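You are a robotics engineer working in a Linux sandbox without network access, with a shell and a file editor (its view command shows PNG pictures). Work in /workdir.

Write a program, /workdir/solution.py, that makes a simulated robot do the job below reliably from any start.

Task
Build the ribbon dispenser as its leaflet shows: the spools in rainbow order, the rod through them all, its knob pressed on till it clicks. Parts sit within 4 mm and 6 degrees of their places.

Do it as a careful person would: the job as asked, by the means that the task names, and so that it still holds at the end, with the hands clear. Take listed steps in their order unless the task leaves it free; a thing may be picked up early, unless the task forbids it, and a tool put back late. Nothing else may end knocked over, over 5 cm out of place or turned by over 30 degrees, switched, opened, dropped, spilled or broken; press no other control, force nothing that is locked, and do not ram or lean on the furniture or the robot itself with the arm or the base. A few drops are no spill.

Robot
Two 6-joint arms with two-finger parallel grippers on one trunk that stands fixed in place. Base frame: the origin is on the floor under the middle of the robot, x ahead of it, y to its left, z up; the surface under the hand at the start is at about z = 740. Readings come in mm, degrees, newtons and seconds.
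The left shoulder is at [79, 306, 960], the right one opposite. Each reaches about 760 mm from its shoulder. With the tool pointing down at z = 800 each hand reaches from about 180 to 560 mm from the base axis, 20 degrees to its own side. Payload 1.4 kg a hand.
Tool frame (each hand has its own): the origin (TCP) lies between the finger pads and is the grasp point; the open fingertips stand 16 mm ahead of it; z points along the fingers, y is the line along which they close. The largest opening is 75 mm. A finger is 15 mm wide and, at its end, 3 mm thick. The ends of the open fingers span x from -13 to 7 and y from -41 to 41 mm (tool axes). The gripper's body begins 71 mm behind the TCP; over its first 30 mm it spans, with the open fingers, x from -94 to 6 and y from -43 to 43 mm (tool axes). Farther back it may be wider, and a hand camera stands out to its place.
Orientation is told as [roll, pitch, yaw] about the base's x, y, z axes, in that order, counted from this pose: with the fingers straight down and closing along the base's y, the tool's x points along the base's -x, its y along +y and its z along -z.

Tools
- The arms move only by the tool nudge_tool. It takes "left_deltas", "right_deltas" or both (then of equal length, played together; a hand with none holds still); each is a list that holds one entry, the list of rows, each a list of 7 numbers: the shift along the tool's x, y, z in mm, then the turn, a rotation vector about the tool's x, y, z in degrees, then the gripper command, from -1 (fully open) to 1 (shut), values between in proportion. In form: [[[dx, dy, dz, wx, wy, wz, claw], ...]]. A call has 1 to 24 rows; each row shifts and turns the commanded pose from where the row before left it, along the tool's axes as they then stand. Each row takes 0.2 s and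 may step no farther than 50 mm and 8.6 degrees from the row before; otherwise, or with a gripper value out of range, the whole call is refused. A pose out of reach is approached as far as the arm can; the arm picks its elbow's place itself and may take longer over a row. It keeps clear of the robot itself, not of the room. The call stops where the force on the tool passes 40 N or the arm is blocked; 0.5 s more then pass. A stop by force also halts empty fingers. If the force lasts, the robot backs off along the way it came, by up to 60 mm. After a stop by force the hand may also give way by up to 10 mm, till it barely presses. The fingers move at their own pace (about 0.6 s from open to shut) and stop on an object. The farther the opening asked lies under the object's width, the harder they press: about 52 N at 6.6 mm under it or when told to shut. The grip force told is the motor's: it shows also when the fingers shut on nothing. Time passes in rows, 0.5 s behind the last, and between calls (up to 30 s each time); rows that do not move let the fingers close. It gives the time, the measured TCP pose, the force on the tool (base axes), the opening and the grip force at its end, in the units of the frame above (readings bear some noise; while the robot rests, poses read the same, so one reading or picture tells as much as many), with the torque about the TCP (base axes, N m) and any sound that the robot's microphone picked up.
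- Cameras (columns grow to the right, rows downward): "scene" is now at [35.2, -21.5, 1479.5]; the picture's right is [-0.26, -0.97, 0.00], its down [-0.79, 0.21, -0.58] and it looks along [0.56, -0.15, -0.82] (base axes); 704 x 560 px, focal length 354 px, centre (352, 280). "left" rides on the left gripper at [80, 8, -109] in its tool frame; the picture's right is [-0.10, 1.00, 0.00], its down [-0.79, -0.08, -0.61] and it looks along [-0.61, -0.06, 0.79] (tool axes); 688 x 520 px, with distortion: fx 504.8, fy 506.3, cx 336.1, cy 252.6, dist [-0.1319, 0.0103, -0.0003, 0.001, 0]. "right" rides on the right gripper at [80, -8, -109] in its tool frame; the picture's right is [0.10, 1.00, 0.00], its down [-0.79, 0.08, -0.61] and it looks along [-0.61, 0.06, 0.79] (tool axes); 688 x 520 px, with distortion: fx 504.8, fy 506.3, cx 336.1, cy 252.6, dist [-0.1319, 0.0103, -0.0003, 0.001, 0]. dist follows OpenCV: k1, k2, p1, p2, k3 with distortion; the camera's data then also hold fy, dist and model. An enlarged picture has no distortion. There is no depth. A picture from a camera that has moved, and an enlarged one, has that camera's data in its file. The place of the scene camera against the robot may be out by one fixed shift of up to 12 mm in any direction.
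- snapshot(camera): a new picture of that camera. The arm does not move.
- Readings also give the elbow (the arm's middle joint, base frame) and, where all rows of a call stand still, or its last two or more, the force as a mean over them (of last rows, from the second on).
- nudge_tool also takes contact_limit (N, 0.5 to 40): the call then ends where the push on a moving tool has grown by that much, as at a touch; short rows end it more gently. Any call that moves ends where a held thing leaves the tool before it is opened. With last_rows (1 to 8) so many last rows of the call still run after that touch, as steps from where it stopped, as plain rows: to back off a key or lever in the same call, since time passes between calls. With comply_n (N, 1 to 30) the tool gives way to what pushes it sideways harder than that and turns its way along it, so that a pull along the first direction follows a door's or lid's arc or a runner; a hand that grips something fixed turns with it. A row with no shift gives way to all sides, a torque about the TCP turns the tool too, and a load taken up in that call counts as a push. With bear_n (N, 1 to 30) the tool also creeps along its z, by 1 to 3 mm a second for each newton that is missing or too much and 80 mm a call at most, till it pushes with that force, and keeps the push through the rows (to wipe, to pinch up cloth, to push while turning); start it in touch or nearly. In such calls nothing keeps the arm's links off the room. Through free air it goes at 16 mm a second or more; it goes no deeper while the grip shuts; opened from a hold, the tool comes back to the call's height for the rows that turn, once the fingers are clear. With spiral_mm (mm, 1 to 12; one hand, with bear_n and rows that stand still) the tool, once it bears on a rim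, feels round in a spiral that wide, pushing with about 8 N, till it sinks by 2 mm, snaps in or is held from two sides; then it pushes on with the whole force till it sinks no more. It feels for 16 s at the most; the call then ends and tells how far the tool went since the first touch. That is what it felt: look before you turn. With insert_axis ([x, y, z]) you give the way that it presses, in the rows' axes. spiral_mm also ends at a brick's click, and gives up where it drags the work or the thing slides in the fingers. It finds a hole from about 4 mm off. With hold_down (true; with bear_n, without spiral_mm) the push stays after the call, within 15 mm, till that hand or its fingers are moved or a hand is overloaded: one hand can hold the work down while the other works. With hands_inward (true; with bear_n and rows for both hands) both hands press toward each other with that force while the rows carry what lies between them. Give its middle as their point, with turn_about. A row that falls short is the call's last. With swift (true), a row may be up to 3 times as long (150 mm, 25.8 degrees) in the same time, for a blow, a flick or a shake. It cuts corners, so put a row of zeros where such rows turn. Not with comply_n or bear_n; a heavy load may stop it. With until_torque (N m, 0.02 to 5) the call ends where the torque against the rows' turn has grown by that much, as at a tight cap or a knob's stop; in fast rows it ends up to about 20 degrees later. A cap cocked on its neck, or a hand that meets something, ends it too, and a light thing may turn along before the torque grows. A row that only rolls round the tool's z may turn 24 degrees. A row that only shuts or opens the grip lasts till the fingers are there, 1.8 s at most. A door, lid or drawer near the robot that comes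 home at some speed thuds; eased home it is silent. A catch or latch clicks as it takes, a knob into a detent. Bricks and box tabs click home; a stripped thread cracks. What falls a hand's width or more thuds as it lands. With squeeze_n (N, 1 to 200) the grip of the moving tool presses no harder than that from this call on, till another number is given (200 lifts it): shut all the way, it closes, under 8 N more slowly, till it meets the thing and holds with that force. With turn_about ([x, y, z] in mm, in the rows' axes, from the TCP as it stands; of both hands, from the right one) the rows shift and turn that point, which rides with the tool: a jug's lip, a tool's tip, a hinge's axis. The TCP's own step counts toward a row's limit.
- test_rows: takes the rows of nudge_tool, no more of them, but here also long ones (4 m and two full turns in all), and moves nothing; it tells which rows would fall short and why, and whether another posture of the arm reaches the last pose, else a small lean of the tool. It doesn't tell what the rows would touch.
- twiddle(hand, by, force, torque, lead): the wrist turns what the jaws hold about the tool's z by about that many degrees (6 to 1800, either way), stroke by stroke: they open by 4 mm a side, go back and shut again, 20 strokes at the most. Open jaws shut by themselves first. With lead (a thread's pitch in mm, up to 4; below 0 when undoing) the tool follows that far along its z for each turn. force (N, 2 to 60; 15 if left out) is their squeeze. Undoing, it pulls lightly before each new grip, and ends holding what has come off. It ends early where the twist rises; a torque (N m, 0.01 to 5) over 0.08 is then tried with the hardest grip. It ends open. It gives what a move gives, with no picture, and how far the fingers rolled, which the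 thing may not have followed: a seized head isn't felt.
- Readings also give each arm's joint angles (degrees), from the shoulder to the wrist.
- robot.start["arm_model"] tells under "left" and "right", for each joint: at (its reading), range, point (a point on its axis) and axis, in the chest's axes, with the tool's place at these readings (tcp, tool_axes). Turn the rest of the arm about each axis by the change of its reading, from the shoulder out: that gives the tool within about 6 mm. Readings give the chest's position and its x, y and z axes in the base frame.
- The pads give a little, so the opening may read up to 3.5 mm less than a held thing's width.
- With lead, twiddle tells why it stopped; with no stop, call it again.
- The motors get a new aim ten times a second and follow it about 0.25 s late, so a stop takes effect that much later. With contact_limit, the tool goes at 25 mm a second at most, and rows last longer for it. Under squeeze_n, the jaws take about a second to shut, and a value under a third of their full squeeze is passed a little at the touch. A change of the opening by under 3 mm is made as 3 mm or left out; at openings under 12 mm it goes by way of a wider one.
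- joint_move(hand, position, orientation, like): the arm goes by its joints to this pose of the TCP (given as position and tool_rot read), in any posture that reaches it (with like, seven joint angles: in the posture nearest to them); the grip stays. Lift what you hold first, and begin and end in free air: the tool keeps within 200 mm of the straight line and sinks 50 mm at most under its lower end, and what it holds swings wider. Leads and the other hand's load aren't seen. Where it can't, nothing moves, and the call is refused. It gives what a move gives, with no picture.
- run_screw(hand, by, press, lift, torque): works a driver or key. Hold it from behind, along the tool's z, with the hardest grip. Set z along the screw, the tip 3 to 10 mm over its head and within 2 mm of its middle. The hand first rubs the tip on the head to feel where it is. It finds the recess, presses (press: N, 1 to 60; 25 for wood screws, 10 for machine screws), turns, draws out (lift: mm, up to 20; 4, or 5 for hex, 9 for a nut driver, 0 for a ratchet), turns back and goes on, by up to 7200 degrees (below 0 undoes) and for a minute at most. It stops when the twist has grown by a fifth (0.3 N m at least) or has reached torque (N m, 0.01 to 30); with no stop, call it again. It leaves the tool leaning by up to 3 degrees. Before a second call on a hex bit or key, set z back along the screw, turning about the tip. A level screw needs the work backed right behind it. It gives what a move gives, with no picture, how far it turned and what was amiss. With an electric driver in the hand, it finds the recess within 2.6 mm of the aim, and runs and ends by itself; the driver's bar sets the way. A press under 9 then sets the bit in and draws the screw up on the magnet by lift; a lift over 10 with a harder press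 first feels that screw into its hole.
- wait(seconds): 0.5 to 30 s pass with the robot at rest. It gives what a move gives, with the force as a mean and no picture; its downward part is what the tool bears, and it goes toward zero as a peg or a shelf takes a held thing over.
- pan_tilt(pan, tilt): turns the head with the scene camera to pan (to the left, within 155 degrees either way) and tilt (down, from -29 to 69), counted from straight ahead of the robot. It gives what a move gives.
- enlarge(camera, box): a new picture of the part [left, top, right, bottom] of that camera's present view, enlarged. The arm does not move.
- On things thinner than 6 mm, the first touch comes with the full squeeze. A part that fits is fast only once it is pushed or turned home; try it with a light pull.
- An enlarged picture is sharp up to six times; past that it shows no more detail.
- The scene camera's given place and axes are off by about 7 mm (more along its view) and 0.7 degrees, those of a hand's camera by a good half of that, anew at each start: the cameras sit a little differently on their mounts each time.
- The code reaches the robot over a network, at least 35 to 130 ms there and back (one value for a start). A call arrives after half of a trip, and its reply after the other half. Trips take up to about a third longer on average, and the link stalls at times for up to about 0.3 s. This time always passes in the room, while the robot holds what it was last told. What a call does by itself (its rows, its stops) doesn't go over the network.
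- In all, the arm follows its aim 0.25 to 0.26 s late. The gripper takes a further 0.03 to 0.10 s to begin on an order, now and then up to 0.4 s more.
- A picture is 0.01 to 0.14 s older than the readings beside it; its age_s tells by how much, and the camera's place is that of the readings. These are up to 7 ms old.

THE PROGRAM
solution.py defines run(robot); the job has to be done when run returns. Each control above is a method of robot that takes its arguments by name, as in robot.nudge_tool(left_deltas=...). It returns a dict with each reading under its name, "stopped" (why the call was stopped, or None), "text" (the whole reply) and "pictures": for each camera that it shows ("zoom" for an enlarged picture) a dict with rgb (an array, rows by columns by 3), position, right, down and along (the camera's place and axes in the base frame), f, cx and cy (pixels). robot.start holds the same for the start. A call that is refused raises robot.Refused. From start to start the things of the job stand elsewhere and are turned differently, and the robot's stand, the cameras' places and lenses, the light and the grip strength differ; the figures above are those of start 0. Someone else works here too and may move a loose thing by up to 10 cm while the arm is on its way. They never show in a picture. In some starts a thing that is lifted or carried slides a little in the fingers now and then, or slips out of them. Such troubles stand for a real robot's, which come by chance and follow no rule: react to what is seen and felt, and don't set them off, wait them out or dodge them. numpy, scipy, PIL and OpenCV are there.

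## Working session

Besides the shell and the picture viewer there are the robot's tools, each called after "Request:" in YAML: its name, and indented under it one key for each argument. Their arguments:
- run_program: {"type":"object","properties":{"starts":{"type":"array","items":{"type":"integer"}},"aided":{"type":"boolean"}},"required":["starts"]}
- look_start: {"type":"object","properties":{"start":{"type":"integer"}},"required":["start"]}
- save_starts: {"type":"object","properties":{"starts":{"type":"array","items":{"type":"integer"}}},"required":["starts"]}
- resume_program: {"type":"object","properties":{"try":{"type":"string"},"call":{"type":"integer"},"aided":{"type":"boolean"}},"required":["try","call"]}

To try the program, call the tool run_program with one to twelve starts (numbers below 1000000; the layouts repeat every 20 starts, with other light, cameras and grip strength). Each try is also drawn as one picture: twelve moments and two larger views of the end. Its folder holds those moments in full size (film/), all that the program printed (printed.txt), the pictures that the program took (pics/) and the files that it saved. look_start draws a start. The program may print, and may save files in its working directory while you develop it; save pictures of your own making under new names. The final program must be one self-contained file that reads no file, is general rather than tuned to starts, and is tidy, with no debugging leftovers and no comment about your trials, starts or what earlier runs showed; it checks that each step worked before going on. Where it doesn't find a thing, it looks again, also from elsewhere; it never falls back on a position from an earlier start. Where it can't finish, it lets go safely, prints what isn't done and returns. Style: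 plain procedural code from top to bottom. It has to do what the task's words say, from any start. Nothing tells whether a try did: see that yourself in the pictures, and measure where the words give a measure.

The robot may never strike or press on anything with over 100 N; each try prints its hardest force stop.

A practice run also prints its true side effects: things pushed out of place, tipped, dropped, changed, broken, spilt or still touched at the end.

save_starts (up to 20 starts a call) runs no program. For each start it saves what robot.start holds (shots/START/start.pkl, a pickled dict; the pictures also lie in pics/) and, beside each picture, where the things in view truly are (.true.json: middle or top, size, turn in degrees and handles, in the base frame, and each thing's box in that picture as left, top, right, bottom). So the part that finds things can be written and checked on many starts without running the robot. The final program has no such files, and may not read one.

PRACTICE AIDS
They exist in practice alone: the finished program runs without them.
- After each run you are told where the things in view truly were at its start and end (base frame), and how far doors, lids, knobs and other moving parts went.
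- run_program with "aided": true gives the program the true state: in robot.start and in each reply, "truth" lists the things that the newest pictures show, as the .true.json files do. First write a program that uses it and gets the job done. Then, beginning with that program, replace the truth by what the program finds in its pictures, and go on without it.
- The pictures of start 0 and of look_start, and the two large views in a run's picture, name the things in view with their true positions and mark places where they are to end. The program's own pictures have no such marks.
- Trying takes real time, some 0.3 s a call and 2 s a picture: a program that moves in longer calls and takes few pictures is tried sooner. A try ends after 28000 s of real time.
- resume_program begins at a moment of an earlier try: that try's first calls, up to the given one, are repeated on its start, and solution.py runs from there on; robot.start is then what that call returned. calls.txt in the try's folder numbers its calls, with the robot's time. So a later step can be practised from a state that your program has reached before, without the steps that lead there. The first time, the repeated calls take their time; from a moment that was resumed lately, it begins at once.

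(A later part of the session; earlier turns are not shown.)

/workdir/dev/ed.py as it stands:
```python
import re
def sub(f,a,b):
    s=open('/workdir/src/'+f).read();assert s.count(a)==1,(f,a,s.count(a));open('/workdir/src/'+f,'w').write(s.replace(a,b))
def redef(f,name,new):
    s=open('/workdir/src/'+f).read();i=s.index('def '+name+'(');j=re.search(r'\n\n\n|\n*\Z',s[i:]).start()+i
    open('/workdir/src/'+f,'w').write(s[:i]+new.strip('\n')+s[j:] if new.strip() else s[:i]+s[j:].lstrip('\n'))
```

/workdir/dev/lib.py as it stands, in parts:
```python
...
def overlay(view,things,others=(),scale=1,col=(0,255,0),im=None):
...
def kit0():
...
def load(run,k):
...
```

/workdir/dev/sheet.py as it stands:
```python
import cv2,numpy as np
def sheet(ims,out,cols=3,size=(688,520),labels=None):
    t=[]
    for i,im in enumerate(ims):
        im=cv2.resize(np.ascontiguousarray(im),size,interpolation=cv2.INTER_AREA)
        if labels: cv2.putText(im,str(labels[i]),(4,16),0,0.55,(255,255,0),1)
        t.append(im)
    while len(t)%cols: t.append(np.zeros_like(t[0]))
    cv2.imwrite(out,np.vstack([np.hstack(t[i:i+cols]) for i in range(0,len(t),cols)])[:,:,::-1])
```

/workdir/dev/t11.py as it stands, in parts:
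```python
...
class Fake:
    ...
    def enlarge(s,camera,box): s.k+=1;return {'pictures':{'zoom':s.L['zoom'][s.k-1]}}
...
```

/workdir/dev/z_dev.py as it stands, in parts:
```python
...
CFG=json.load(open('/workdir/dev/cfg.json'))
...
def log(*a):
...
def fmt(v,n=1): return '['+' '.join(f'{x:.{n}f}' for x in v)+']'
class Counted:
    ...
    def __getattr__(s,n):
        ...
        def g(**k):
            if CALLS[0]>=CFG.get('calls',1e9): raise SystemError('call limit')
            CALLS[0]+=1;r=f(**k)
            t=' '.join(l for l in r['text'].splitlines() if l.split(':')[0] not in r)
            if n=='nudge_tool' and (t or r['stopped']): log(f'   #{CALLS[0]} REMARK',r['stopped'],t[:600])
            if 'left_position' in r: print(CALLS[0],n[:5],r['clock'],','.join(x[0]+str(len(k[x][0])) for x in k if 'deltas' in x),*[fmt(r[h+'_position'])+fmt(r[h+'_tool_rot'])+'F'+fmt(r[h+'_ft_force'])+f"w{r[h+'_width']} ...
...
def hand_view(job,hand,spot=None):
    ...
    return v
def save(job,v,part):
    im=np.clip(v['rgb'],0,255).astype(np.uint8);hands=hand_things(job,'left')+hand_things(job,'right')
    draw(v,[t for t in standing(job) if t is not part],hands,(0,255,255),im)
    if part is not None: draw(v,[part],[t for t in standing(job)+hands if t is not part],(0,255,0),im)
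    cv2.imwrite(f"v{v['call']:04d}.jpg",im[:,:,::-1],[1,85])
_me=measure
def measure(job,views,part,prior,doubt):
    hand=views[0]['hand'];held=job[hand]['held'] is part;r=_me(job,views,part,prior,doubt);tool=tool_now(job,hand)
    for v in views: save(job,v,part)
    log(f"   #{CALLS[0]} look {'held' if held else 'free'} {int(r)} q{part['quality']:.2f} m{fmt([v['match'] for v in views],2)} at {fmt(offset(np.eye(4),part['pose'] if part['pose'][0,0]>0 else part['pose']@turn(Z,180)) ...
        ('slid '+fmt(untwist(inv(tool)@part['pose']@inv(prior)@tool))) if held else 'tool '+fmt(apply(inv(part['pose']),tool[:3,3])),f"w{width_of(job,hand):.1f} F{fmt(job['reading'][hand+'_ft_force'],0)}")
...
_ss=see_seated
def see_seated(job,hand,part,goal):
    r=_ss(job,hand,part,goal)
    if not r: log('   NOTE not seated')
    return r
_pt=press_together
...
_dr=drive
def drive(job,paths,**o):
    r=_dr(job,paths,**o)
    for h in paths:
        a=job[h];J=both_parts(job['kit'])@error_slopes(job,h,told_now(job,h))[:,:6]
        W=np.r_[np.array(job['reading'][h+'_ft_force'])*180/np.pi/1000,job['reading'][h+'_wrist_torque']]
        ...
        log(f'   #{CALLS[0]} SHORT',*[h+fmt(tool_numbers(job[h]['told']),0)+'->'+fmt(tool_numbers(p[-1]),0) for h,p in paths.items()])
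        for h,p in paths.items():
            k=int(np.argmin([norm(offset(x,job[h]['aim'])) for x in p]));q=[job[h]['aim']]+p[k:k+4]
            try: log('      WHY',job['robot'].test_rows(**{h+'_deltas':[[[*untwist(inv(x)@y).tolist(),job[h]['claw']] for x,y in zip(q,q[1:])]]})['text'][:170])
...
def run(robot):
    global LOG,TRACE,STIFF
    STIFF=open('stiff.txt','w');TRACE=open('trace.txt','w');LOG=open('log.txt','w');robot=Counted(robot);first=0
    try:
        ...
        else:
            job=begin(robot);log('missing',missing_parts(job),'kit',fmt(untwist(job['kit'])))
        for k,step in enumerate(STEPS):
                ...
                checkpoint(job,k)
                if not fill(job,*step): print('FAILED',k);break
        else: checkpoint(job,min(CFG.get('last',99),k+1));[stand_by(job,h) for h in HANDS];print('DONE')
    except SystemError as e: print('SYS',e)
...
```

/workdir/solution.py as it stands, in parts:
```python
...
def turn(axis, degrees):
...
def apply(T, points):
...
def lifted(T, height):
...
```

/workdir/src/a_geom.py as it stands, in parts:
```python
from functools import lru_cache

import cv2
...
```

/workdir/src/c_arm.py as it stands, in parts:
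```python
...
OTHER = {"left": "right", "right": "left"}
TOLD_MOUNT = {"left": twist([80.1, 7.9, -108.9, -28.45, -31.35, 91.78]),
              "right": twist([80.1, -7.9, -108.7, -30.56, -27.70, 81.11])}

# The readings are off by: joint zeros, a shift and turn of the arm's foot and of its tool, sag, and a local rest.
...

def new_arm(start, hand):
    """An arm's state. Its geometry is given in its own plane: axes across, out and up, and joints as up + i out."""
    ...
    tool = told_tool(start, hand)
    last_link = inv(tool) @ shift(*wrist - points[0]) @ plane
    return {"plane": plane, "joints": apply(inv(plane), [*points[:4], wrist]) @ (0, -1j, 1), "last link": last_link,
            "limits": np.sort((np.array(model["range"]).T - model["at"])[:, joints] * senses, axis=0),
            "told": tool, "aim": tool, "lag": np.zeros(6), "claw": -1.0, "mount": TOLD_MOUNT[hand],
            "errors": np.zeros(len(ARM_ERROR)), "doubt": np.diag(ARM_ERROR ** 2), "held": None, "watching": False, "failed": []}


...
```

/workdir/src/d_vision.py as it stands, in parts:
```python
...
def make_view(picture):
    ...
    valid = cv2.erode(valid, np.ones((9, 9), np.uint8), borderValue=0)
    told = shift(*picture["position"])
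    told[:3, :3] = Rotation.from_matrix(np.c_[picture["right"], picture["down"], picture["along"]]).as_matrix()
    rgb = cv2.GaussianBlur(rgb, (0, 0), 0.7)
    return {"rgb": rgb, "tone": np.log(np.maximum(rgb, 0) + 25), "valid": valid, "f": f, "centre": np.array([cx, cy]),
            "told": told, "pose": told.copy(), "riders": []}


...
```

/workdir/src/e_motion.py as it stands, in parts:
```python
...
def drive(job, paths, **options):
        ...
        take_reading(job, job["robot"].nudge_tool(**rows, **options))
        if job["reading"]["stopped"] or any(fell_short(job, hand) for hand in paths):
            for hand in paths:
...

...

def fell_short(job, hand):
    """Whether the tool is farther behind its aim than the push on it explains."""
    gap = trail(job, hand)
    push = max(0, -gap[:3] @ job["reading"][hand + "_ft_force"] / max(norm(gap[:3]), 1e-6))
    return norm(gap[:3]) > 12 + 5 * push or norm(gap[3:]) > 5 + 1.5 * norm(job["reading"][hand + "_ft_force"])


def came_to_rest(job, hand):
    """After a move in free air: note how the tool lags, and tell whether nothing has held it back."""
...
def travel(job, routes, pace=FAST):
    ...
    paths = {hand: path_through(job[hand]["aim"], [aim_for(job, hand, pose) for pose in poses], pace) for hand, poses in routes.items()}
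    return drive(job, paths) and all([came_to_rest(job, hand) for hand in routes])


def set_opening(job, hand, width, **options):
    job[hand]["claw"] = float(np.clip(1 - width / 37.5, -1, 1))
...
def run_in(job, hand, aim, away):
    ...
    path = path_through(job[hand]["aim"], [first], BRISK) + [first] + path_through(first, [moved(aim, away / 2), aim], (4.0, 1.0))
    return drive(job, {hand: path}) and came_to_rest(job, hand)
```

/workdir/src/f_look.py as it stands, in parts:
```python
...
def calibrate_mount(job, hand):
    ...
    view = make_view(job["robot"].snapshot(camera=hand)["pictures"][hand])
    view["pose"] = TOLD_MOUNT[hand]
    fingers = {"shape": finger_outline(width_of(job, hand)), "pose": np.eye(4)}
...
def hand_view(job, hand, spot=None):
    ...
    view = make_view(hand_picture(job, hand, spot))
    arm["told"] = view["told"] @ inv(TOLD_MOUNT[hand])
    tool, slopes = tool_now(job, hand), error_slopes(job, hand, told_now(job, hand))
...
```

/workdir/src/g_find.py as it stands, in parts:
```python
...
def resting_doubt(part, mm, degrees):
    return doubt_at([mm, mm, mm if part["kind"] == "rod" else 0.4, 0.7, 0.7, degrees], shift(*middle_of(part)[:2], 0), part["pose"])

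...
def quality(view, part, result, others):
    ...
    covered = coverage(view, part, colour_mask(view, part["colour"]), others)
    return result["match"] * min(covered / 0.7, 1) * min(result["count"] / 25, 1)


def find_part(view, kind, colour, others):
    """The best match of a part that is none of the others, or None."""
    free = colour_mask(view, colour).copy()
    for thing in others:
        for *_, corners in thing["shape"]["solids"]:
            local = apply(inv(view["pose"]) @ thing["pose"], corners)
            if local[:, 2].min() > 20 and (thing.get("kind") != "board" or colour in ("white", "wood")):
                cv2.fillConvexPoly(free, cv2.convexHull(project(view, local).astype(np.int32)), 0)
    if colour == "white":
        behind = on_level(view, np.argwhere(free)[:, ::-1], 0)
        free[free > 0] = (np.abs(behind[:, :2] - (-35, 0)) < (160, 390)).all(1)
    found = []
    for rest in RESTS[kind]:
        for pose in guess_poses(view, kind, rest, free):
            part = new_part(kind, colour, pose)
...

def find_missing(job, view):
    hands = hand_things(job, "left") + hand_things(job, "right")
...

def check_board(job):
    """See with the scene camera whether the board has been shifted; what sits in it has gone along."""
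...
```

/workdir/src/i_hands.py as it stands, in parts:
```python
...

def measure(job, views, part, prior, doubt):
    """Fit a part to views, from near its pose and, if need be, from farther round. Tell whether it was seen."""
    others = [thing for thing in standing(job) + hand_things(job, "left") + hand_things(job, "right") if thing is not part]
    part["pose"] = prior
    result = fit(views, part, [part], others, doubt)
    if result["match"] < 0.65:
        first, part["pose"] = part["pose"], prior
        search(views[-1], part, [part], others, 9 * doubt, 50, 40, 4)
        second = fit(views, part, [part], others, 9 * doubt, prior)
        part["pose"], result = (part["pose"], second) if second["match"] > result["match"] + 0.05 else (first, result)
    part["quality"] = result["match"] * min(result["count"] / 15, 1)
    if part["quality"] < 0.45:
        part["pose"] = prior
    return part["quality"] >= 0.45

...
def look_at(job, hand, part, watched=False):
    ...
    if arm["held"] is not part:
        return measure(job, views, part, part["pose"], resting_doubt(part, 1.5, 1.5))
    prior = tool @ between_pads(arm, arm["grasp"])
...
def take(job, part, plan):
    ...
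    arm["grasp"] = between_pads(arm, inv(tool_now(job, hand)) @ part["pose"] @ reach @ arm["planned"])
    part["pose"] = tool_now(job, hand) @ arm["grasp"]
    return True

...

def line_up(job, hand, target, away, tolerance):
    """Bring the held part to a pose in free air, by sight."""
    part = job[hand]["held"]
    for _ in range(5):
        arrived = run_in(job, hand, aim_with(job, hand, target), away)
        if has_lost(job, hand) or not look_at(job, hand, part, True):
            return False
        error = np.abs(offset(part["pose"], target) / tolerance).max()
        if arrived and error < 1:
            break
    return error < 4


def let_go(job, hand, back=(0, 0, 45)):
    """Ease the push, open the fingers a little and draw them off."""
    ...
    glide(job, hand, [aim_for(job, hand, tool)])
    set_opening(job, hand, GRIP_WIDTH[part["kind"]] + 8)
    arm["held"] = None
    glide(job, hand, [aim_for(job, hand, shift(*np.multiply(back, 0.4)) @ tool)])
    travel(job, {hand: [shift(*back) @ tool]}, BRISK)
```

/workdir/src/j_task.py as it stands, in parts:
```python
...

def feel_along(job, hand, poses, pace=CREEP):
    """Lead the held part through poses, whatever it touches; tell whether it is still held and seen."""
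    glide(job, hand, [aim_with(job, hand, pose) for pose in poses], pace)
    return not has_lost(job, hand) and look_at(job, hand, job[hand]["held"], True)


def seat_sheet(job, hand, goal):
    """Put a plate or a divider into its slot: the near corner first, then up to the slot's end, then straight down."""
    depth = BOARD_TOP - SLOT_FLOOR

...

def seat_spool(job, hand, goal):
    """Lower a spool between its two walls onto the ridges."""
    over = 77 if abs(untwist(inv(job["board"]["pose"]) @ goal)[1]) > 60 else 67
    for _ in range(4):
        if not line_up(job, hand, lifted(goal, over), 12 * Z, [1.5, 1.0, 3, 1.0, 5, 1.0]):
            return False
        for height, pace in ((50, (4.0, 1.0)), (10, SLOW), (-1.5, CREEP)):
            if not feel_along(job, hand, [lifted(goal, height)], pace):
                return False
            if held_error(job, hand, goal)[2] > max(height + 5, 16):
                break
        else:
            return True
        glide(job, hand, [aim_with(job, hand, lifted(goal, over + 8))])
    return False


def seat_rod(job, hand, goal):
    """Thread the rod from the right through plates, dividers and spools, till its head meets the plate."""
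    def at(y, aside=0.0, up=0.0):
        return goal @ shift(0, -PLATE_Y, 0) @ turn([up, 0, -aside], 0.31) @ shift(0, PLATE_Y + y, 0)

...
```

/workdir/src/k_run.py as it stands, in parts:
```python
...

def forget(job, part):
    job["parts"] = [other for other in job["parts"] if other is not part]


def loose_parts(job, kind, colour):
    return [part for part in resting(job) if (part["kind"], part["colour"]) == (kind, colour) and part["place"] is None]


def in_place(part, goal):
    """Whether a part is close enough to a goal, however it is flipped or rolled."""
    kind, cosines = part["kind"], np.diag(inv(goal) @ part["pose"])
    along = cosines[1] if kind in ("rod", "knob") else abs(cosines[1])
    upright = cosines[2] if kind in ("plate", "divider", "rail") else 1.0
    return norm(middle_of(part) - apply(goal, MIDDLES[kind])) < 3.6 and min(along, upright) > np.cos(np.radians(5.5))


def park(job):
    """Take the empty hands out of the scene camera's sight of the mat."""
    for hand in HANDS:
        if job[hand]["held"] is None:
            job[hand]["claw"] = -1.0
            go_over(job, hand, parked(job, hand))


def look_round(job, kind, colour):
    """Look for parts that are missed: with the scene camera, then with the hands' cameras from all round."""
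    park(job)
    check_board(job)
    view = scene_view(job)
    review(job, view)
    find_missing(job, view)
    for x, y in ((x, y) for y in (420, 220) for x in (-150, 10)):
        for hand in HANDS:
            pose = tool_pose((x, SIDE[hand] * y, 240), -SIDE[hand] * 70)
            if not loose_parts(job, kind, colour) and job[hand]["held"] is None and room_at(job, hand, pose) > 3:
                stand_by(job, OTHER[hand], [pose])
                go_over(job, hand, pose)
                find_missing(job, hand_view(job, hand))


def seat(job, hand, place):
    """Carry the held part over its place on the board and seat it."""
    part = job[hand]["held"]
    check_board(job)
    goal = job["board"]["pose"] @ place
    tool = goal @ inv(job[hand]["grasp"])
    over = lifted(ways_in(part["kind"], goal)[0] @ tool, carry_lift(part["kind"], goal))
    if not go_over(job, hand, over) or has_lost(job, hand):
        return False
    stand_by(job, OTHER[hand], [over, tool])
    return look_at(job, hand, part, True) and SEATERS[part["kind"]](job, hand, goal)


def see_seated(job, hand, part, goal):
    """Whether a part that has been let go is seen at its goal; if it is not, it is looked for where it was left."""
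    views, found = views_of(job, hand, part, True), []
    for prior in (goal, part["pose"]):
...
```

```bash
cd /workdir
python3 - <<'E'
import sys;sys.path.insert(0,'dev')
from ed import *
sub('a_geom.py','from functools import lru_cache\n','import re\nfrom functools import lru_cache\n')
sub('c_arm.py','''TOLD_MOUNT = {"left": twist([80.1, 7.9, -108.9, -28.45, -31.35, 91.78]),
              "right": twist([80.1, -7.9, -108.7, -30.56, -27.70, 81.11])}
''','')
sub('c_arm.py','''def new_arm(''','''def told_camera(picture):
    pose = shift(*picture["position"])
    pose[:3, :3] = Rotation.from_matrix(np.c_[picture["right"], picture["down"], picture["along"]]).as_matrix()
    return pose


def new_arm(''')
sub('c_arm.py','''    last_link = inv(tool) @ shift(*wrist - points[0]) @ plane
''','''    last_link, mount = inv(tool) @ shift(*wrist - points[0]) @ plane, inv(tool) @ told_camera(start["pictures"][hand])
''')
sub('c_arm.py','''"claw": -1.0, "mount": TOLD_MOUNT[hand],''','''"claw": -1.0, "told mount": mount, "mount": mount,''')
sub('d_vision.py','''    told = shift(*picture["position"])
    told[:3, :3] = Rotation.from_matrix(np.c_[picture["right"], picture["down"], picture["along"]]).as_matrix()
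''','')
sub('d_vision.py','''"told": told, "pose": told.copy(),''','''"told": told_camera(picture), "pose": told_camera(picture),''')
sub('f_look.py','view["pose"] = TOLD_MOUNT[hand]','view["pose"] = job[hand]["told mount"]')
sub('f_look.py','inv(TOLD_MOUNT[hand])','inv(arm["told mount"])')
redef('e_motion.py','drive','''
def rows_for(arm, aims):
    return [[[*untwist(inv(a) @ b).tolist(), arm["claw"]] for a, b in zip([arm["aim"], *aims], aims)]]


def drive(job, paths):
    """Lead the commanded poses of one or both hands along paths, as far as these are in reach; tell whether to the end."""
    robot, length = job["robot"], max(len(path) for path in paths.values())
    for hand, path in paths.items():
        forget_local_error(job[hand], norm(offset(job[hand]["aim"], path[-1]) * [1, 1, 1, 3, 3, 3]))
    for first in range(0, length, 24):
        aims = {hand: (path + path[-1:] * length)[first:min(first + 24, length)] for hand, path in paths.items()}
        verdict = robot.test_rows(**{hand + "_deltas": rows_for(job[hand], aims[hand]) for hand in paths})["text"]
        count = min(map(int, re.findall(r"short: row (\\d+)", verdict)), default=25) - 1
        aims = {hand: aims[hand][:max(count, 1)] for hand in paths}
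        take_reading(job, robot.nudge_tool(**{hand + "_deltas": rows_for(job[hand], aims[hand]) for hand in paths}))
        for hand in paths:
            job[hand]["aim"] = aims[hand][-1]
        if not count or job["reading"]["stopped"] or any(fell_short(job, hand) for hand in paths):
            for hand in paths:
                job[hand]["aim"] = job[hand]["told"]
            return False
        if count < 24:
            return False
    return True
''')
redef('e_motion.py','fell_short','''
def fell_short(job, hand):
    """Whether the tool is far more behind its aim than the push on it explains."""
    gap, push = trail(job, hand), norm(job["reading"][hand + "_ft_force"])
    return norm(gap[:3]) > 25 + 5 * push or norm(gap[3:]) > 10 + 2 * push
''')
redef('e_motion.py','came_to_rest','''
def came_to_rest(job, hand, trust):
    """After a move in free air: note how the tool lags, and tell whether nothing has held it back."""
    if norm(trail(job, hand)[:3]) > 16:
        return False
    job[hand]["lag"] = np.clip(job[hand]["lag"] + trust * trail(job, hand), -20, 20)
    return True
''')
sub('e_motion.py','came_to_rest(job, hand) for hand in routes','came_to_rest(job, hand, 0.5) for hand in routes')
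sub('e_motion.py','and came_to_rest(job, hand)\n' if False else 'return drive(job, {hand: path}) and came_to_rest(job, hand)','return drive(job, {hand: path}) and came_to_rest(job, hand, 0.85)')
redef('e_motion.py','set_opening','''
def set_opening(job, hand, width):
    arm = job[hand]
    arm["claw"] = float(np.clip(1 - width / 37.5, -1, 1))
    take_reading(job, job["robot"].nudge_tool(**{hand + "_deltas": rows_for(arm, [arm["aim"]] * 2)}))
''')
redef('e_motion.py','glide','''
def glide(job, hand, aims, pace=SLOW):
    return drive(job, {hand: path_through(job[hand]["aim"], aims, pace)})
''')
E
grep -n "options\|TOLD_MOUNT" src/*.py
```

```text
src/h_plan.py:135:    options = []
src/h_plan.py:142:                options.append((min(room, 12) + min(norm((points[5] - points[0])[:2]), 260) / 10 - abs(roll) / 30 - abs(round_by - 35) / 10, pose))
src/h_plan.py:143:    return next((pose for _, pose in sorted(options, key=lambda pair: -pair[0]) if arms_apart(job, hand, pose, busy)), None)
```

```bash
cd /workdir; python3 - <<'E'
import sys;sys.path.insert(0,'dev')
from ed import *
sub('g_find.py','''mm if part["kind"] == "rod" else 0.4, 0.7, 0.7, degrees]''','''mm if part["kind"] == "rod" else 0.4, 0.5, 0.5, degrees]''')
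redef('g_find.py','quality','''
def quality(view, part, result, mask, others):
    """How well a fitted part agrees with the picture's edges and colours, from 0 to 1."""
    return result["match"] * min(coverage(view, part, mask, others) / 0.7, 1) * min(result["count"] / 25, 1)


def unclaimed(view, colour, others):
    """Where the picture has a colour that none of these things accounts for."""
    claimed, woods = np.zeros_like(view["valid"]), ("wood", "board", "white")
    for thing in others:
        if thing.get("colour", colour) == colour or colour in woods and thing["colour"] in woods:
            for *_, corners in thing["shape"]["solids"]:
                local = apply(inv(view["pose"]) @ thing["pose"], corners)
                if local[:, 2].min() > 20:
                    cv2.fillConvexPoly(claimed, cv2.convexHull(project(view, local).astype(np.int32)), 1)
    free = colour_mask(view, colour) * (cv2.dilate(claimed, np.ones((7, 7), np.uint8)) == 0)
    if colour == "white":
        behind = on_level(view, np.argwhere(free)[:, ::-1], 0)
        free[free > 0] = (np.abs(behind[:, :2] - (-35, 0)) < (160, 390)).all(1)
    return free
''')
redef('g_find.py','find_part','''
def find_part(view, kind, colour, others):
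    """The best match of a part that is none of the others, or None."""
    free, found = unclaimed(view, colour, others), []
    for rest in RESTS[kind]:
        for pose in guess_poses(view, kind, rest, free):
            part = new_part(kind, colour, pose)
            result = fit([view], part, [part], others, resting_doubt(part, 5, 8), None, (10, 6, 4, 3))
            part["quality"] = quality(view, part, result, colour_mask(view, colour), others) - 0.08 * (rest is not RESTS[kind][0])
            found += [part] * (part["quality"] > 0.55 and coverage(view, part, free, others) > 0.25)
    taken = [thing for thing in others if thing.get("kind") in MIDDLES]
    found = [part for part in found if all(norm(middle_of(part) - middle_of(thing)) > 15 and gap_between(part, thing) > -2.5 for thing in taken)]
    return max(found, key=lambda part: part["quality"], default=None)
''')
redef('g_find.py','find_missing','''
def forget(job, part):
    job["parts"] = [other for other in job["parts"] if other is not part]


def surroundings(job, part=None):
    """Everything that can hide a part."""
    things = [*standing(job), *hand_things(job, "left"), *hand_things(job, "right"), dict(TRUNK, pose=inv(job["kit"]) @ shift(0, 0, 15))]
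    return [thing for thing in things if thing is not part]


def find_missing(job, view):
    for kind, colour in missing_parts(job):
        part = find_part(view, kind, colour, surroundings(job))
        job["parts"] += [part] if part else []
''')
redef('g_find.py','review','''
def review(job, views):
    """Refine the poses of the loose parts that the last view shows well, and forget those that it shows to be gone."""
    for part in resting(job):
        if part["place"] is None:
            others, seen, view = surroundings(job, part), dict(part), views[-1]
            fit(views, seen, [seen], others, resting_doubt(part, 5, 4), None, (20, 12, 6, 3))
            result = fit([view], seen, [seen], others, resting_doubt(part, 0.3, 0.3), None, (3,))
            grade = quality(view, seen, result, colour_mask(view, part["colour"]), others)
            if result["count"] > 50 and grade > 0.6:
                part["pose"] = seen["pose"]
            elif result["count"] > 50 and grade < 0.35:
                forget(job, part)
''')
redef('g_find.py','check_board','''
def board_view(job):
    """An enlarged scene picture of the board."""
    whole = job["scene"]
    corners = pixels_of(whole, apply(job["board"]["pose"], box_corners((-80, 80), (-140, 140), (0, 95))))
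    box = np.clip([corners.min(0), corners.max(0)], 0, whole["valid"].shape[::-1]).astype(int).ravel().tolist()
    return dict(make_view(job["robot"].enlarge(camera="scene", box=box)["pictures"]["zoom"]), pose=whole["pose"])


def check_board(job):
    """See with the scene camera whether the board has been shifted; what sits in it has gone along."""
    board, seen = job["board"], dict(job["board"])
    others = surroundings(job, board)
    result = fit([board_view(job)], seen, [seen], others, [4, 4, 0.01, 0.01, 0.01, 2], None, (20, 10, 5, 3))
    if result["count"] < 60:
        return
    if result["match"] < 0.55:
        seen = find_part(scene_view(job), "board", "board", [thing for thing in others if thing.get("place") is None])
    if seen:
        step = untwist(inv(board["pose"]) @ seen["pose"])
        step = np.r_[step[:2], 0, 0, 0, (step[5] + 90) % 180 - 90]
        if norm(step * [1, 1, 0, 0, 0, 2]) > 0.5:
            carry = board["pose"] @ twist(step) @ inv(board["pose"])
            for thing in [board, *(part for part in resting(job) if np.all(np.abs(apply(inv(board["pose"]), middle_of(part))[:2]) < (52, 125)))]:
                thing["pose"] = carry @ thing["pose"]
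''')
redef('k_run.py','forget','')
redef('i_hands.py','measure','''
def measure(job, views, part, prior, doubt):
    """Fit a part to views, from near a pose and, if need be, from farther round. Tell whether it was seen."""
    others, near, far = surroundings(job, part), dict(part, pose=prior), dict(part, pose=prior)
    result = fit(views, near, [near], others, doubt, None, (14, 8, 5, 3))
    if result["match"] < 0.72:
        search(views[-1], far, [far], others, 9 * doubt, 50, 40, 4)
        second = fit(views, far, [far], others, 9 * doubt, prior)
        if second["match"] > result["match"] + max(0.05, 12 / max(second["count"], 1)):
            near, result = far, second
    part["quality"] = result["match"] * min(result["count"] / 15, 1)
    part["pose"] = near["pose"] if part["quality"] > 0.45 else prior
    return part["quality"] > 0.45
''')
sub('i_hands.py','''    part["pose"] = tool_now(job, hand) @ arm["grasp"]
    return True''','''    part["pose"] = arm["taken from"] = tool_now(job, hand) @ arm["grasp"]
    return True''')
redef('i_hands.py','line_up','''
def line_up(job, hand, target, away, tolerance):
    """Bring the held part to a pose in free air, by sight."""
    part = job[hand]["held"]
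    for _ in range(5):
        arrived = run_in(job, hand, aim_with(job, hand, target), away)
        if has_lost(job, hand):
            return False
        look_at(job, hand, part, True)
        error = np.abs(offset(part["pose"], target) / tolerance).max()
        if arrived and error < 1:
            break
    return error < 4
''')
sub('i_hands.py','def let_go(job, hand, back=(0, 0, 45)):','def let_go(job, hand):')
sub('i_hands.py','GRIP_WIDTH[part["kind"]] + 8)','1.13 * GRIP_WIDTH[part["kind"]] + 8)')
sub('i_hands.py','shift(*np.multiply(back, 0.4)) @ tool','lifted(tool, 18)')
sub('i_hands.py','shift(*back) @ tool','lifted(tool, 45)')
redef('j_task.py','feel_along','''
def feel_along(job, hand, poses, pace=CREEP):
    """Lead the held part through poses, whatever it touches, and see where it has got to. Tell whether it is still held."""
    glide(job, hand, [aim_with(job, hand, pose) for pose in poses], pace)
    if has_lost(job, hand):
        return False
    look_at(job, hand, job[hand]["held"], True)
    return True
''')
redef('j_task.py','seat_spool','''
def seat_spool(job, hand, goal):
    """Lower a spool between its two walls. Where it lands on one, it is rocked and swept, which parts walls that lean."""
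    plate_side = np.trunc((inv(job["board"]["pose"]) @ goal)[1, 3] / 60)

    def at(y, z, tilt=0.0):
        return goal @ shift(0, y, z) @ turn(X, tilt)

    def gets_down(way, pace, height):
        return feel_along(job, hand, way, pace) and held_error(job, hand, goal)[2] < height

    for _ in range(3):
        if not line_up(job, hand, at(-2 * plate_side, 77 if plate_side else 67), 12 * Z, [1.5, 1.2, 3, 1.0, 5, 1.0]):
            return False
        ways = [[at(-2 * plate_side, 66), at(0, 63), at(0, 50)]]
        ways += [[at(0, 62), at(y, 58, -6), at(y, 56, -6), at(0, 58), at(-y, 58, 6), at(-y, 56, 6), at(0, 50)] for y in (4, 6, 8)]
        if any(gets_down(way, (2.5, 1.2), 57) for way in ways) and gets_down([at(0, 10)], SLOW, 16):
            return gets_down([at(0, -3)], CREEP, 16)
        glide(job, hand, [aim_with(job, hand, at(0, 85))])
    return False
''')
E
python3 - <<'E'
s=open('/workdir/src/k_run.py').read()
i=s.index('def park(')
s=s[:i]+'''def park(job):
    """Take the empty hands out of the scene camera's sight of the mat."""
    for hand in HANDS:
        if job[hand]["held"] is None:
            job[hand]["claw"] = -1.0
            go_over(job, hand, parked(job, hand))


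def survey(job):
    """A new scene view of the mat, placed by what it shows."""
    view = scene_view(job)
    search(view, view, [job["board"], MAT], resting(job), [4, 4, 4, 0.4, 0.4, 0.4], 16, 20, 3)
    job["scene"]["pose"] = view["pose"]
    return view


def look_round(job, kind, colour):
    """Look for parts that are missed: with the scene camera, then with the hands' cameras from all round."""
    park(job)
    check_board(job)
    view = survey(job)
    review(job, [view])
    find_missing(job, view)
    for x, y in ((x, y) for y in (420, 220) for x in (-150, 10)):
        for hand in HANDS[::-1]:
            pose = tool_pose((x, SIDE[hand] * y, 240), -SIDE[hand] * 70)
            if not loose_parts(job, kind, colour) and room_at(job, hand, pose) > 3:
                stand_by(job, OTHER[hand], [pose])
                go_over(job, hand, pose)
                find_missing(job, hand_view(job, hand))


def seat(job, hand, place):
    """Carry the held part over its place on the board and seat it. If that fails, it is drawn back out."""
    part = job[hand]["held"]
    check_board(job)
    goal = job["board"]["pose"] @ place
    tool, entry = goal @ inv(job[hand]["grasp"]), ways_in(part["kind"], goal)[0]
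    over = lifted(entry @ tool, carry_lift(part["kind"], goal))
    if not go_over(job, hand, over) or has_lost(job, hand):
        return False
    stand_by(job, OTHER[hand], [over, tool])
    look_at(job, hand, part, True)
    if SEATERS[part["kind"]](job, hand, goal):
        return True
    if not has_lost(job, hand):
        glide(job, hand, [aim_with(job, hand, entry @ goal if part["kind"] in ENTRY else lifted(part["pose"], 25))])
    return False


def see_seated(job, views, part, goal):
    """Whether the views leave a part at its goal."""
    left = dict(part)
    if measure(job, views, part, goal, doubt_at([1.5] * 6, shift(*middle_of(part)), goal)):
        return in_place(part, goal)
    measure(job, views, part, left["pose"], doubt_at([1.5] * 6, shift(*middle_of(part)), goal))
    return in_place(part, goal)


def put(job, part, plan, place):
    """Take a part and seat it in a place on the board; tell whether it sits there. The rod is kept in the hand."""
    hand = plan["hand"]
    if not take(job, part, plan):
        return False
    glide(job, hand, [aim_with(job, hand, lifted(part["pose"], 16))])
    if not any(not has_lost(job, hand) and seat(job, hand, place) for _ in range(2)):
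        return False
    if part["kind"] == "rod":
        return True
    for each in (hand, OTHER[hand]):
        if job[each]["held"] is not None:
            let_go(job, each)
    return see_seated(job, views_of(job, hand, part, True), part, job["board"]["pose"] @ place)


def put_back(job, hand):
    """Stand the held part where it was taken from."""
    kind, home = job[hand]["held"]["kind"], job[hand]["taken from"]
    go_over(job, hand, lifted(home, 50) @ inv(job[hand]["grasp"]))
    if kind in ("plate", "divider") and home[2, 3] > SLOT_FLOOR / 2:
        seat_sheet(job, hand, home)
    else:
        across = 3 * home[:3, 0 if kind == "rail" else 1]
        line_up(job, hand, lifted(home, 16), 12 * Z, [1.2, 1.2, 3, 1, 2, 1])
        feel_along(job, hand, [shift(*side * across + height * Z) @ home for side, height in ((0, 2), (1, 1), (-1, 1), (0, 0), (0, -3))])


def empty_hands(job):
    """Put back what is held and not in its place, let go, and forget what has been lost."""
    for hand in HANDS:
        part = job[hand]["held"]
        if part is not None and part["place"] is None and not has_lost(job, hand):
            put_back(job, hand)
        if has_lost(job, hand):
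            job[hand]["held"] = None
            forget(job, part)
        if job[hand]["held"] is not None:
            let_go(job, hand)
        elif job[hand]["claw"] > -1:
            set_opening(job, hand, width_of(job, hand) + 10)
            travel(job, {hand: [lifted(tool_now(job, hand), 50)]}, BRISK)


def hold_rod(job):
    """See to it that the right hand holds the threaded rod."""
    if job["right"]["held"] is not None:
        return True
    rod = next(part for part in job["parts"] if part["kind"] == "rod")
    plan = plan_carry(job, "right", rod, rod["pose"], job["board"]["pose"] @ ROD)
    return plan is not None and take(job, rod, plan)


def best_route(job, part, place, relays):
    """Plans that bring a part to a place, with the stop of each; None if there is no way."""
    board, hands = job["board"]["pose"], WORKING_HANDS.get(part["kind"], HANDS)
    routes = [[(plan_carry(job, hand, part, part["pose"], board @ place), place)] for hand in hands]
    if all(plan is None or plan["cost"] > 2.5 for (plan, _), in routes):
        routes += [[(plan_carry(job, hand, part, part["pose"], board @ relay), relay),
                    (plan_carry(job, OTHER[hand], part, board @ relay, board @ place), place)] for hand in hands for relay in relays]
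    return min((route for route in routes if all(plan for plan, _ in route)),
               key=lambda route: max(plan["cost"] for plan, _ in route) + len(route), default=None)


def follow(job, part, route):
    """Bring a part along a route; tell whether it sits at its end."""
    for plan, stop in route:
        plan = plan_carry(job, plan["hand"], part, part["pose"], job["board"]["pose"] @ stop)
        if plan is None or part["kind"] == "knob" and not hold_rod(job):
            return False
        if not put(job, part, plan, stop):
            job[plan["hand"]]["failed"] += [plan["take"], plan["leave"]]
            return False
    return True


def fill(job, kind, colour, place, relays):
    """Do one step of the leaflet, with a part that is on the board already or else the nearest; tell whether it is done."""
    for attempt in range(7):
        if attempt or not loose_parts(job, kind, colour):
            empty_hands(job)
            look_round(job, kind, colour)
        parts = sorted(loose_parts(job, kind, colour), key=lambda part: middle_of(part) @ (1, 0.1, -30))
        for part in parts:
            route = [] if in_place(part, job["board"]["pose"] @ place) and kind != "knob" else best_route(job, part, place, relays)
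            if route is not None:
                if follow(job, part, route):
                    part["place"] = place
                    return True
                parts = [part] * (part["quality"] < 0.45)
                break
        for part in parts:
            forget(job, part)
    return False


def find_bearings(job):
    """Find the kit with the scene camera, turning the head if need be; tell whether it was found."""
    for pan, tilt in ((0, 62), (-15, 55), (15, 55), (-35, 62), (35, 62), (0, 40)):
        job["robot"].pan_tilt(pan=pan, tilt=tilt)
        job["scene"] = make_view(job["robot"].snapshot(camera="scene")["pictures"]["scene"])
        kit = find_kit(job["scene"], job["board"])
        if kit is not None:
            job["kit"] = kit
            return True
    return False


def begin(job):
    """Find the kit and its parts, and learn how the cameras sit and how the arms err. Tell whether that worked."""
    calibrated = {hand: calibrate_mount(job, hand) for hand in HANDS}
    travel(job, {hand: [parked(job, hand)] for hand in HANDS})
    if not find_bearings(job):
        return False
    scene = survey(job)
    find_missing(job, scene)
    for hand in HANDS:
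        for x, y, yaw, lean in ((-60, 100, -20, 15), (-60, 220, 25, 0)):
            calibrated[hand] = calibrated[hand] or calibrate_mount(job, hand)
            go_over(job, hand, tool_pose((x, SIDE[hand] * y, 230), SIDE[hand] * yaw, (0, -lean)))
            view = hand_view(job, hand)
            review(job, [scene, view])
            find_missing(job, view)
        stand_by(job, hand)
        hand_view(job, hand)
    return all(calibrated.values())


def new_job(robot):
    job = {"robot": robot, "kit": np.eye(4), "board": new_part("board", "board", np.eye(4)), "parts": [],
           **{hand: new_arm(robot.start, hand) for hand in HANDS}}
    take_reading(job, robot.start)
    return job


def misplaced(job):
    """The placed parts that a last look, from above and from both sides, does not find in their places."""
    park(job)
    check_board(job)
    views = [board_view(job)]
    for hand in HANDS:
        stand_by(job, hand, [parked(job, OTHER[hand])])
        views += [view for view in [hand_view(job, hand, apply(job["board"]["pose"], 50 * Z))] if view["match"] > 0.5]
        go_over(job, hand, parked(job, hand))
    return [part for part in job["parts"] if part["place"] is not None and not see_seated(job, views, part, job["board"]["pose"] @ part["place"])]
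'''
open('/workdir/src/k_run.py','w').write(s)
s=open('/workdir/dev/z_dev.py').read()
s=s.replace("held=job[hand]['held'] is part;r=_me(job,views,part,prior,doubt);tool=tool_now(job,hand)\n    for v in views: save(job,v,part)","held=job[hand]['held'] is part;r=_me(job,views,part,prior,doubt);tool=tool_now(job,hand);pose=part['pose']\n    for v in views: save(job,v,dict(part,pose=pose),part)\n    part['pose']=pose")
s=s.replace("hand=views[0]['hand'];","hand=views[0].get('hand','left');[v.setdefault('call',CALLS[0]+1000) for v in views];")
s=s.replace("fmt([v['match'] for v in views],2)","fmt([v.get('match',1) for v in views],2)")
s=s.replace("def save(job,v,part):","def save(job,v,part,old=None):").replace("if t is not part],hands","if t is not old],hands").replace("standing(job)+hands if t is not part]","standing(job)+hands if t is not old]")
s=s.replace("def see_seated(job,hand,part,goal):\n    r=_ss(job,hand,part,goal)","def see_seated(job,views,part,goal):\n    r=_ss(job,views,part,goal)")
s=s.replace("def drive(job,paths,**o):\n    r=_dr(job,paths,**o)","def drive(job,paths):\n    r=_dr(job,paths)")
i=s.index("    for h in paths:\n        a=job[h];J=");j=s.index("    if not r:\n        log(f'   #{CALLS[0]} SHORT'");s=s[:i]+s[j:]
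i=s.index("        for h,p in paths.items():\n            k=int");j=s.index("    return r\n_take");s=s[:i]+s[j:]
s=s.replace("            CALLS[0]+=1;r=f(**k)\n","            CALLS[0]+=1;r=f(**k)\n            if n=='test_rows' and 'short' in r['text']: log(f'   #{CALLS[0]} WHY',re.sub(r'(, \\d+)+','',r['text'])[:150])\n")
s=s.replace("STIFF=open('stiff.txt','w');","").replace(",STIFF","")
s=s.replace("job=begin(robot);log(","job=new_job(robot);log('begin',begin(job));log(")
s=s.replace("[stand_by(job,h) for h in HANDS];print('DONE')","print('DONE',[(p['colour'],p['kind']) for p in misplaced(job)] if 'last' not in CFG else '')")
s=s.replace("print('FAILED',k);break","print('FAILED',k);empty_hands(job);break")
s+='''
_fo=forget
def forget(job,part):
    log('   NOTE forget',part['kind'],fmt(middle_of(part),0));_fo(job,part)
_pb=put_back
def put_back(job,hand):
    log('   NOTE put back');_pb(job,hand)
'''
open('/workdir/dev/z_dev.py','w').write(s)
E
cd /workdir; echo '{"calls":2600}' > dev/cfg.json; dev/build.sh dev/z_dev.py; grep -c test_rows runs/022_start84/calls.txt; python3 -m pyflakes solution.py 2>/dev/null | head
```

```text
1882 solution.py
5
```

```bash
cd /workdir; cat > dev/t18.py <<'E'
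import sys;sys.path.insert(0,'/workdir/dev')
from lib import *
from multiprocessing import Pool
def one(d):
    run=d.split('/')[-1];job=load(run,0);f=sorted(glob.glob(d+'/fm*.pkl'),key=lambda f:int(f.split('fm')[1][:-4]))[0]
    v,_=pickle.load(open(f,'rb'));job['parts']=[];t=time.time()
    for h in HANDS: job[h]['told']=job['kit']@parked(job,h)
    find_missing(job,v);T=kit0()[2:];odd=[]
    for p in job['parts']:
        e=min(norm(middle_of(p)-middle_of(t)) for t in T if t['kind']==p['kind'])
        if e>3: odd.append((p['kind'],middle_of(p).round().tolist(),round(p['quality'],2)))
    return f"{run} {time.time()-t:.0f}s missing {missing_parts(job)} minq {min(p['quality'] for p in job['parts']):.2f} {odd}"
if __name__=='__main__':
    with Pool(2) as P:
        for r in P.imap(one,sorted(d for a in sys.argv[1:] for d in glob.glob(f'/workdir/runs/{a}*'))): print(r,flush=True)
E
OMP_NUM_THREADS=1 python3 dev/t18.py 022 020
```

```text
020_start25 12s missing [] minq 0.78 []
020_start28 10s missing [] minq 0.78 []
020_start31 13s missing [] minq 0.76 [('rail', [-192.0, -251.0, 10.0], 0.92)]
020_start34 13s missing [] minq 0.75 [('rail', [-86.0, -316.0, 10.0], 0.94)]
020_start35 10s missing [] minq 0.74 [('rail', [-87.0, -241.0, 10.0], 0.95)]
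020_start38 12s missing [('rail', 'teal')] minq 0.75 []
020_start41 11s missing [] minq 0.74 [('rail', [-87.0, -226.0, 10.0], 0.93)]
020_start43 10s missing [] minq 0.74 []
020_start64 10s missing [] minq 0.78 []
020_start70 11s missing [] minq 0.78 []
022_start27 9s missing [] minq 0.74 [('rod', [-133.0, -10.0, 10.0], 0.8)]
022_start33 9s missing [] minq 0.72 []
022_start39 10s missing [] minq 0.71 []
022_start45 9s missing [] minq 0.76 [('rail', [-160.0, -245.0, 10.0], 0.81)]
022_start48 9s missing [] minq 0.72 []
022_start51 11s missing [] minq 0.74 [('rail', [-192.0, -251.0, 10.0], 0.88)]
022_start58 10s missing [('rail', 'teal')] minq 0.80 []
022_start61 9s missing [] minq 0.69 [('rail', [-87.0, -226.0, 10.0], 0.93)]
022_start84 10s missing [] minq 0.75 [('divider', [-21.0, 216.0, 37.0], 0.84)]
022_start90 9s missing [] minq 0.72 []
```

```bash
cd /workdir; cat > dev/t19.py <<'E'
import sys;sys.path.insert(0,'/workdir/dev')
from lib import *
ims=[]
for run,kind,col in (('022_start27','rod','wood'),('022_start45','rail','teal')):
    job=load(run,0);v,parts=pickle.load(open(f'runs/{run}/fm7.pkl','rb'))
    job['parts']=[p for p in job['parts'] if p['kind'] not in (kind,) or middle_of(p)[0]>-120]
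    for h in HANDS: job[h]['told']=job['kit']@parked(job,h)
    others=surroundings(job);free=unclaimed(v,col,others)
    for rest in RESTS[kind]:
        for pose in guess_poses(v,kind,rest,free):
            p=new_part(kind,col,pose);r=fit([v],p,[p],others,resting_doubt(p,5,8),None,(10,6,4,3))
            print(rest[0],untwist(pose)[:3],'->',untwist(p['pose']),round(r['match'],2),r['count'],round(coverage(v,p,colour_mask(v,col),others),2))
    p=find_part(v,kind,col,others);im=overlay(v,[p],others);c=pixels_of(v,middle_of(p)).astype(int)
    ims.append(im[max(0,c[1]-70):c[1]+70,c[0]-260:c[0]+260])
sheet(ims,'pics/a.png',1,(1300,350))
E
python3 dev/t19.py
```

```text
16 [-135.  -10.   16.] -> [-133.22  -10.01   10.41   -0.18    0.      0.04] 0.8 322.0 0.97
16 [-135.  -19.   16.] -> [-131.98  -20.02    6.4     0.09    0.01    0.17] 0.65 324.0 0.82
16 [-135.  -28.   16.] -> [-130.96  -31.17    3.39   -0.14    0.01    0.23] 0.69 323.0 0.77
16 [-135.   -1.   16.] -> [-137.28   -5.39   24.41    0.39   -0.01    0.22] 0.67 322.0 0.9
16 [-135.    8.   16.] -> [-133.43    9.88   11.39    0.13    0.      0.35] 0.72 321.0 0.69
8.7 [-132.   -10.     8.7] -> [-133.23   -9.7    10.47   -1.9     0.01   -0.45] 0.8 323.0 0.97
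8.7 [-132.   -19.     8.7] -> [-131.26  -20.      3.97   -2.02    0.01   -0.43] 0.66 321.0 0.82
8.7 [-132.   -28.     8.7] -> [-130.8   -30.95    2.85   -2.08    0.01   -0.33] 0.69 323.0 0.77
8.7 [-132.     5.     8.7] -> [-131.57    3.69    4.88   -1.94    0.01   -0.36] 0.68 326.0 0.79
8.7 [-132.   -25.     8.7] -> [-132.32  -25.49    7.87   -0.02    2.77 -179.27] 0.64 330.0 0.77
10 [-156. -265.    0.] -> [-155.3  -271.45   -0.14    0.86    2.18    0.17] 0.65 398.0 0.62
10 [-156. -274.    0.] -> [-155.28 -275.5    -0.1     0.56    2.3     0.17] 0.65 398.0 0.59
10 [-156. -256.    0.] -> [-155.31 -259.62    0.08   -0.64    2.1    -0.26] 0.62 398.0 0.62
10 [-156. -283.    0.] -> [-155.3  -290.46   -0.01    0.22    2.26    0.11] 0.62 398.0 0.49
10 [-159. -247.    0.] -> [-160.08 -245.17    0.02    0.01   -0.14   -0.04] 0.81 242.0 0.86
10 [-156. -265.   20.] -> [-154.56 -270.53   20.01    0.02 -177.82   -0.12] 0.63 434.0 0.49
10 [-156. -274.   20.] -> [-154.56 -274.1    19.93    0.13 -177.87   -0.56] 0.61 434.0 0.49
10 [-156. -283.   20.] -> [-154.53 -285.33   19.89    0.34 -177.85   -1.05] 0.58 434.0 0.46
10 [-156. -256.   20.] -> [-154.59 -259.21   20.07   -0.42 -177.92    1.11] 0.6 435.0 0.46
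10 [-153. -244.   20.] -> [-153.57 -238.9    19.95 -179.36    5.49   -0.54] 0.27 390.0 0.45
```

View /workdir/pics/a.png

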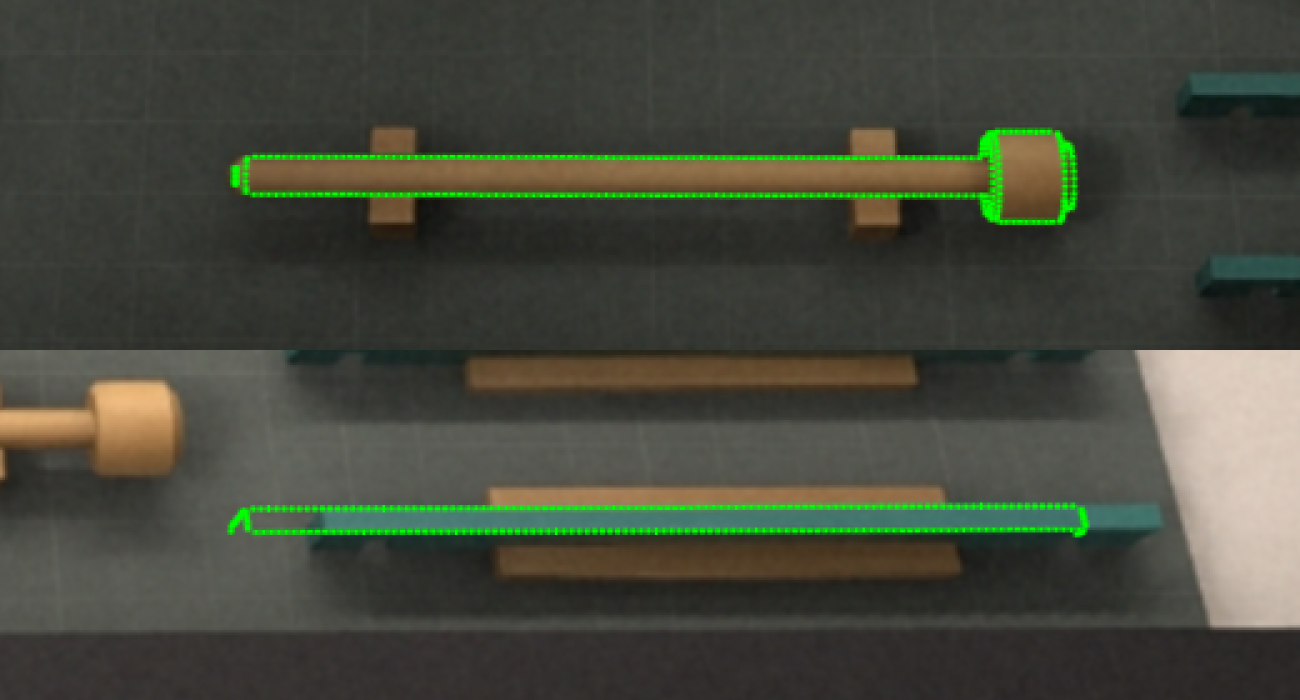

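```bash
cd /workdir; python3 - <<'E'
import sys;sys.path.insert(0,'dev')
from ed import *
redef('g_find.py','resting_doubt','''
def resting_doubt(part, mm, degrees, level=0.1):
    """The doubt about a part that may have been slid and turned on the mat, and by a little off its level."""
    return doubt_at([mm, mm, level, level, level, degrees], shift(*middle_of(part)[:2], 0), part["pose"])
''')
redef('g_find.py','find_part','''
def find_part(view, kind, colour, others):
    """The best match of a part that is none of the others, or None."""
    free, mask = unclaimed(view, colour, others), colour_mask(view, colour)
    taken = [thing for thing in others if thing.get("kind") in MIDDLES]

    def best_of(guesses):
        found = []
        for pose, penalty in guesses:
            part = new_part(kind, colour, pose)
            result = fit([view], part, [part], others, resting_doubt(part, 5, 8), None, (10, 6, 4, 3))
            part["quality"], covered = quality(view, part, result, mask, others) - penalty, coverage(view, part, free, others)
            if covered > 0.25 and all(norm(middle_of(part) - middle_of(thing)) > 15 and gap_between(part, thing) > -2.5 for thing in taken):
                found.append((part["quality"] + covered / 10, part))
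        return max(found, key=lambda pair: pair[0], default=(0, None))[1]

    part = best_of((pose, 0.08 * (rest is not RESTS[kind][0])) for rest in RESTS[kind] for pose in guess_poses(view, kind, rest, free))
    if part and kind in ("rod", "rail"):
        part = best_of((part["pose"] @ shift(0, y, 0), 0) for y in range(-30, 31, 6))
    return part if part and part["quality"] > 0.55 else None
''')
sub('g_find.py','resting_doubt(part, 5, 4), None, (20, 12, 6, 3))','resting_doubt(part, 5, 4, 2 if len(views) > 1 and part["kind"] == "rod" else 0.1), None, (20, 12, 6, 3))')
sub('i_hands.py','resting_doubt(part, 1.5, 1.5)','resting_doubt(part, 1.5, 1.5, 1.5 if part["kind"] == "rod" else 0.5)')
E
OMP_NUM_THREADS=1 python3 dev/t18.py 022 020
```

```text
020_start25 11s missing [] minq 0.78 []
020_start28 11s missing [] minq 0.78 []
020_start31 13s missing [] minq 0.75 [('rail', [-192.0, -251.0, 10.0], 0.92)]
020_start34 11s missing [] minq 0.74 [('rail', [-86.0, -316.0, 10.0], 0.93)]
020_start35 14s missing [] minq 0.74 [('rail', [-87.0, -241.0, 10.0], 0.95)]
020_start38 13s missing [('rail', 'teal')] minq 0.75 []
020_start41 12s missing [] minq 0.72 [('rail', [-87.0, -226.0, 10.0], 0.93)]
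020_start43 12s missing [] minq 0.74 []
020_start64 12s missing [] minq 0.80 []
020_start70 10s missing [] minq 0.78 []
022_start27 10s missing [] minq 0.74 []
022_start33 10s missing [] minq 0.71 []
022_start39 11s missing [] minq 0.70 []
022_start45 11s missing [] minq 0.75 []
022_start48 11s missing [] minq 0.71 []
022_start51 12s missing [] minq 0.75 [('rail', [-192.0, -251.0, 10.0], 0.88)]
022_start58 10s missing [('rail', 'teal')] minq 0.79 []
022_start61 11s missing [] minq 0.75 [('rail', [-87.0, -226.0, 10.0], 0.93), ('rail', [-163.0, -278.0, 3.0], 0.75)]
022_start84 11s missing [] minq 0.74 []
022_start90 10s missing [] minq 0.72 []
```

```bash
cd /workdir; cat > dev/t19.py <<'E'
import sys;sys.path.insert(0,'/workdir/dev')
from lib import *
ims=[]
for run in ('022_start61','022_start45','022_start27'):
    v,parts=pickle.load(open(f'runs/{run}/fm7.pkl','rb'))
    c=pixels_of(v,np.array([-135,-265,10.])).astype(int);sl=np.s_[max(0,c[1]-100):c[1]+80,c[0]-260:c[0]+260]
    t=v['tint'][sl];sh=t@np.array([-.31,0])/.31**2
    ims+= [np.clip(v['rgb'][sl]*1.6,0,255).astype(np.uint8),np.dstack([v['teal'][sl]*255,np.clip(sh*200,0,255),np.clip(np.abs(t[...,1])*1500,0,255)]).astype(np.uint8)]
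    for P in ((-163.1,-300,13),(-160,-300,20),(-163.1,-345,8)):
        p=pixels_of(v,np.array(P,float));print(P,pixel_values(v['tint'],p[None]),pixel_values(v['rgb'],p[None]).round())
sheet(ims,'pics/a.png',2,(750,260))
E
python3 dev/t19.py
```

```text
(-163.1, -300, 13) [[-0.03  0.08]] [[29. 34. 28.]]
(-160, -300, 20) [[-0.4  -0.02]] [[42. 83. 82.]]
(-163.1, -345, 8) [[-0.2  -0.01]] [[21. 35. 34.]]
(-163.1, -300, 13) [[-0.05  0.09]] [[42. 46. 35.]]
(-160, -300, 20) [[-0.42 -0.01]] [[ 67. 116. 109.]]
(-163.1, -345, 8) [[-0.25  0.01]] [[28. 44. 39.]]
(-163.1, -300, 13) [[-0.03  0.11]] [[27. 30. 21.]]
(-160, -300, 20) [[-0.4  -0.01]] [[42. 78. 72.]]
(-163.1, -345, 8) [[-0.12 -0.03]] [[19. 25. 23.]]
```

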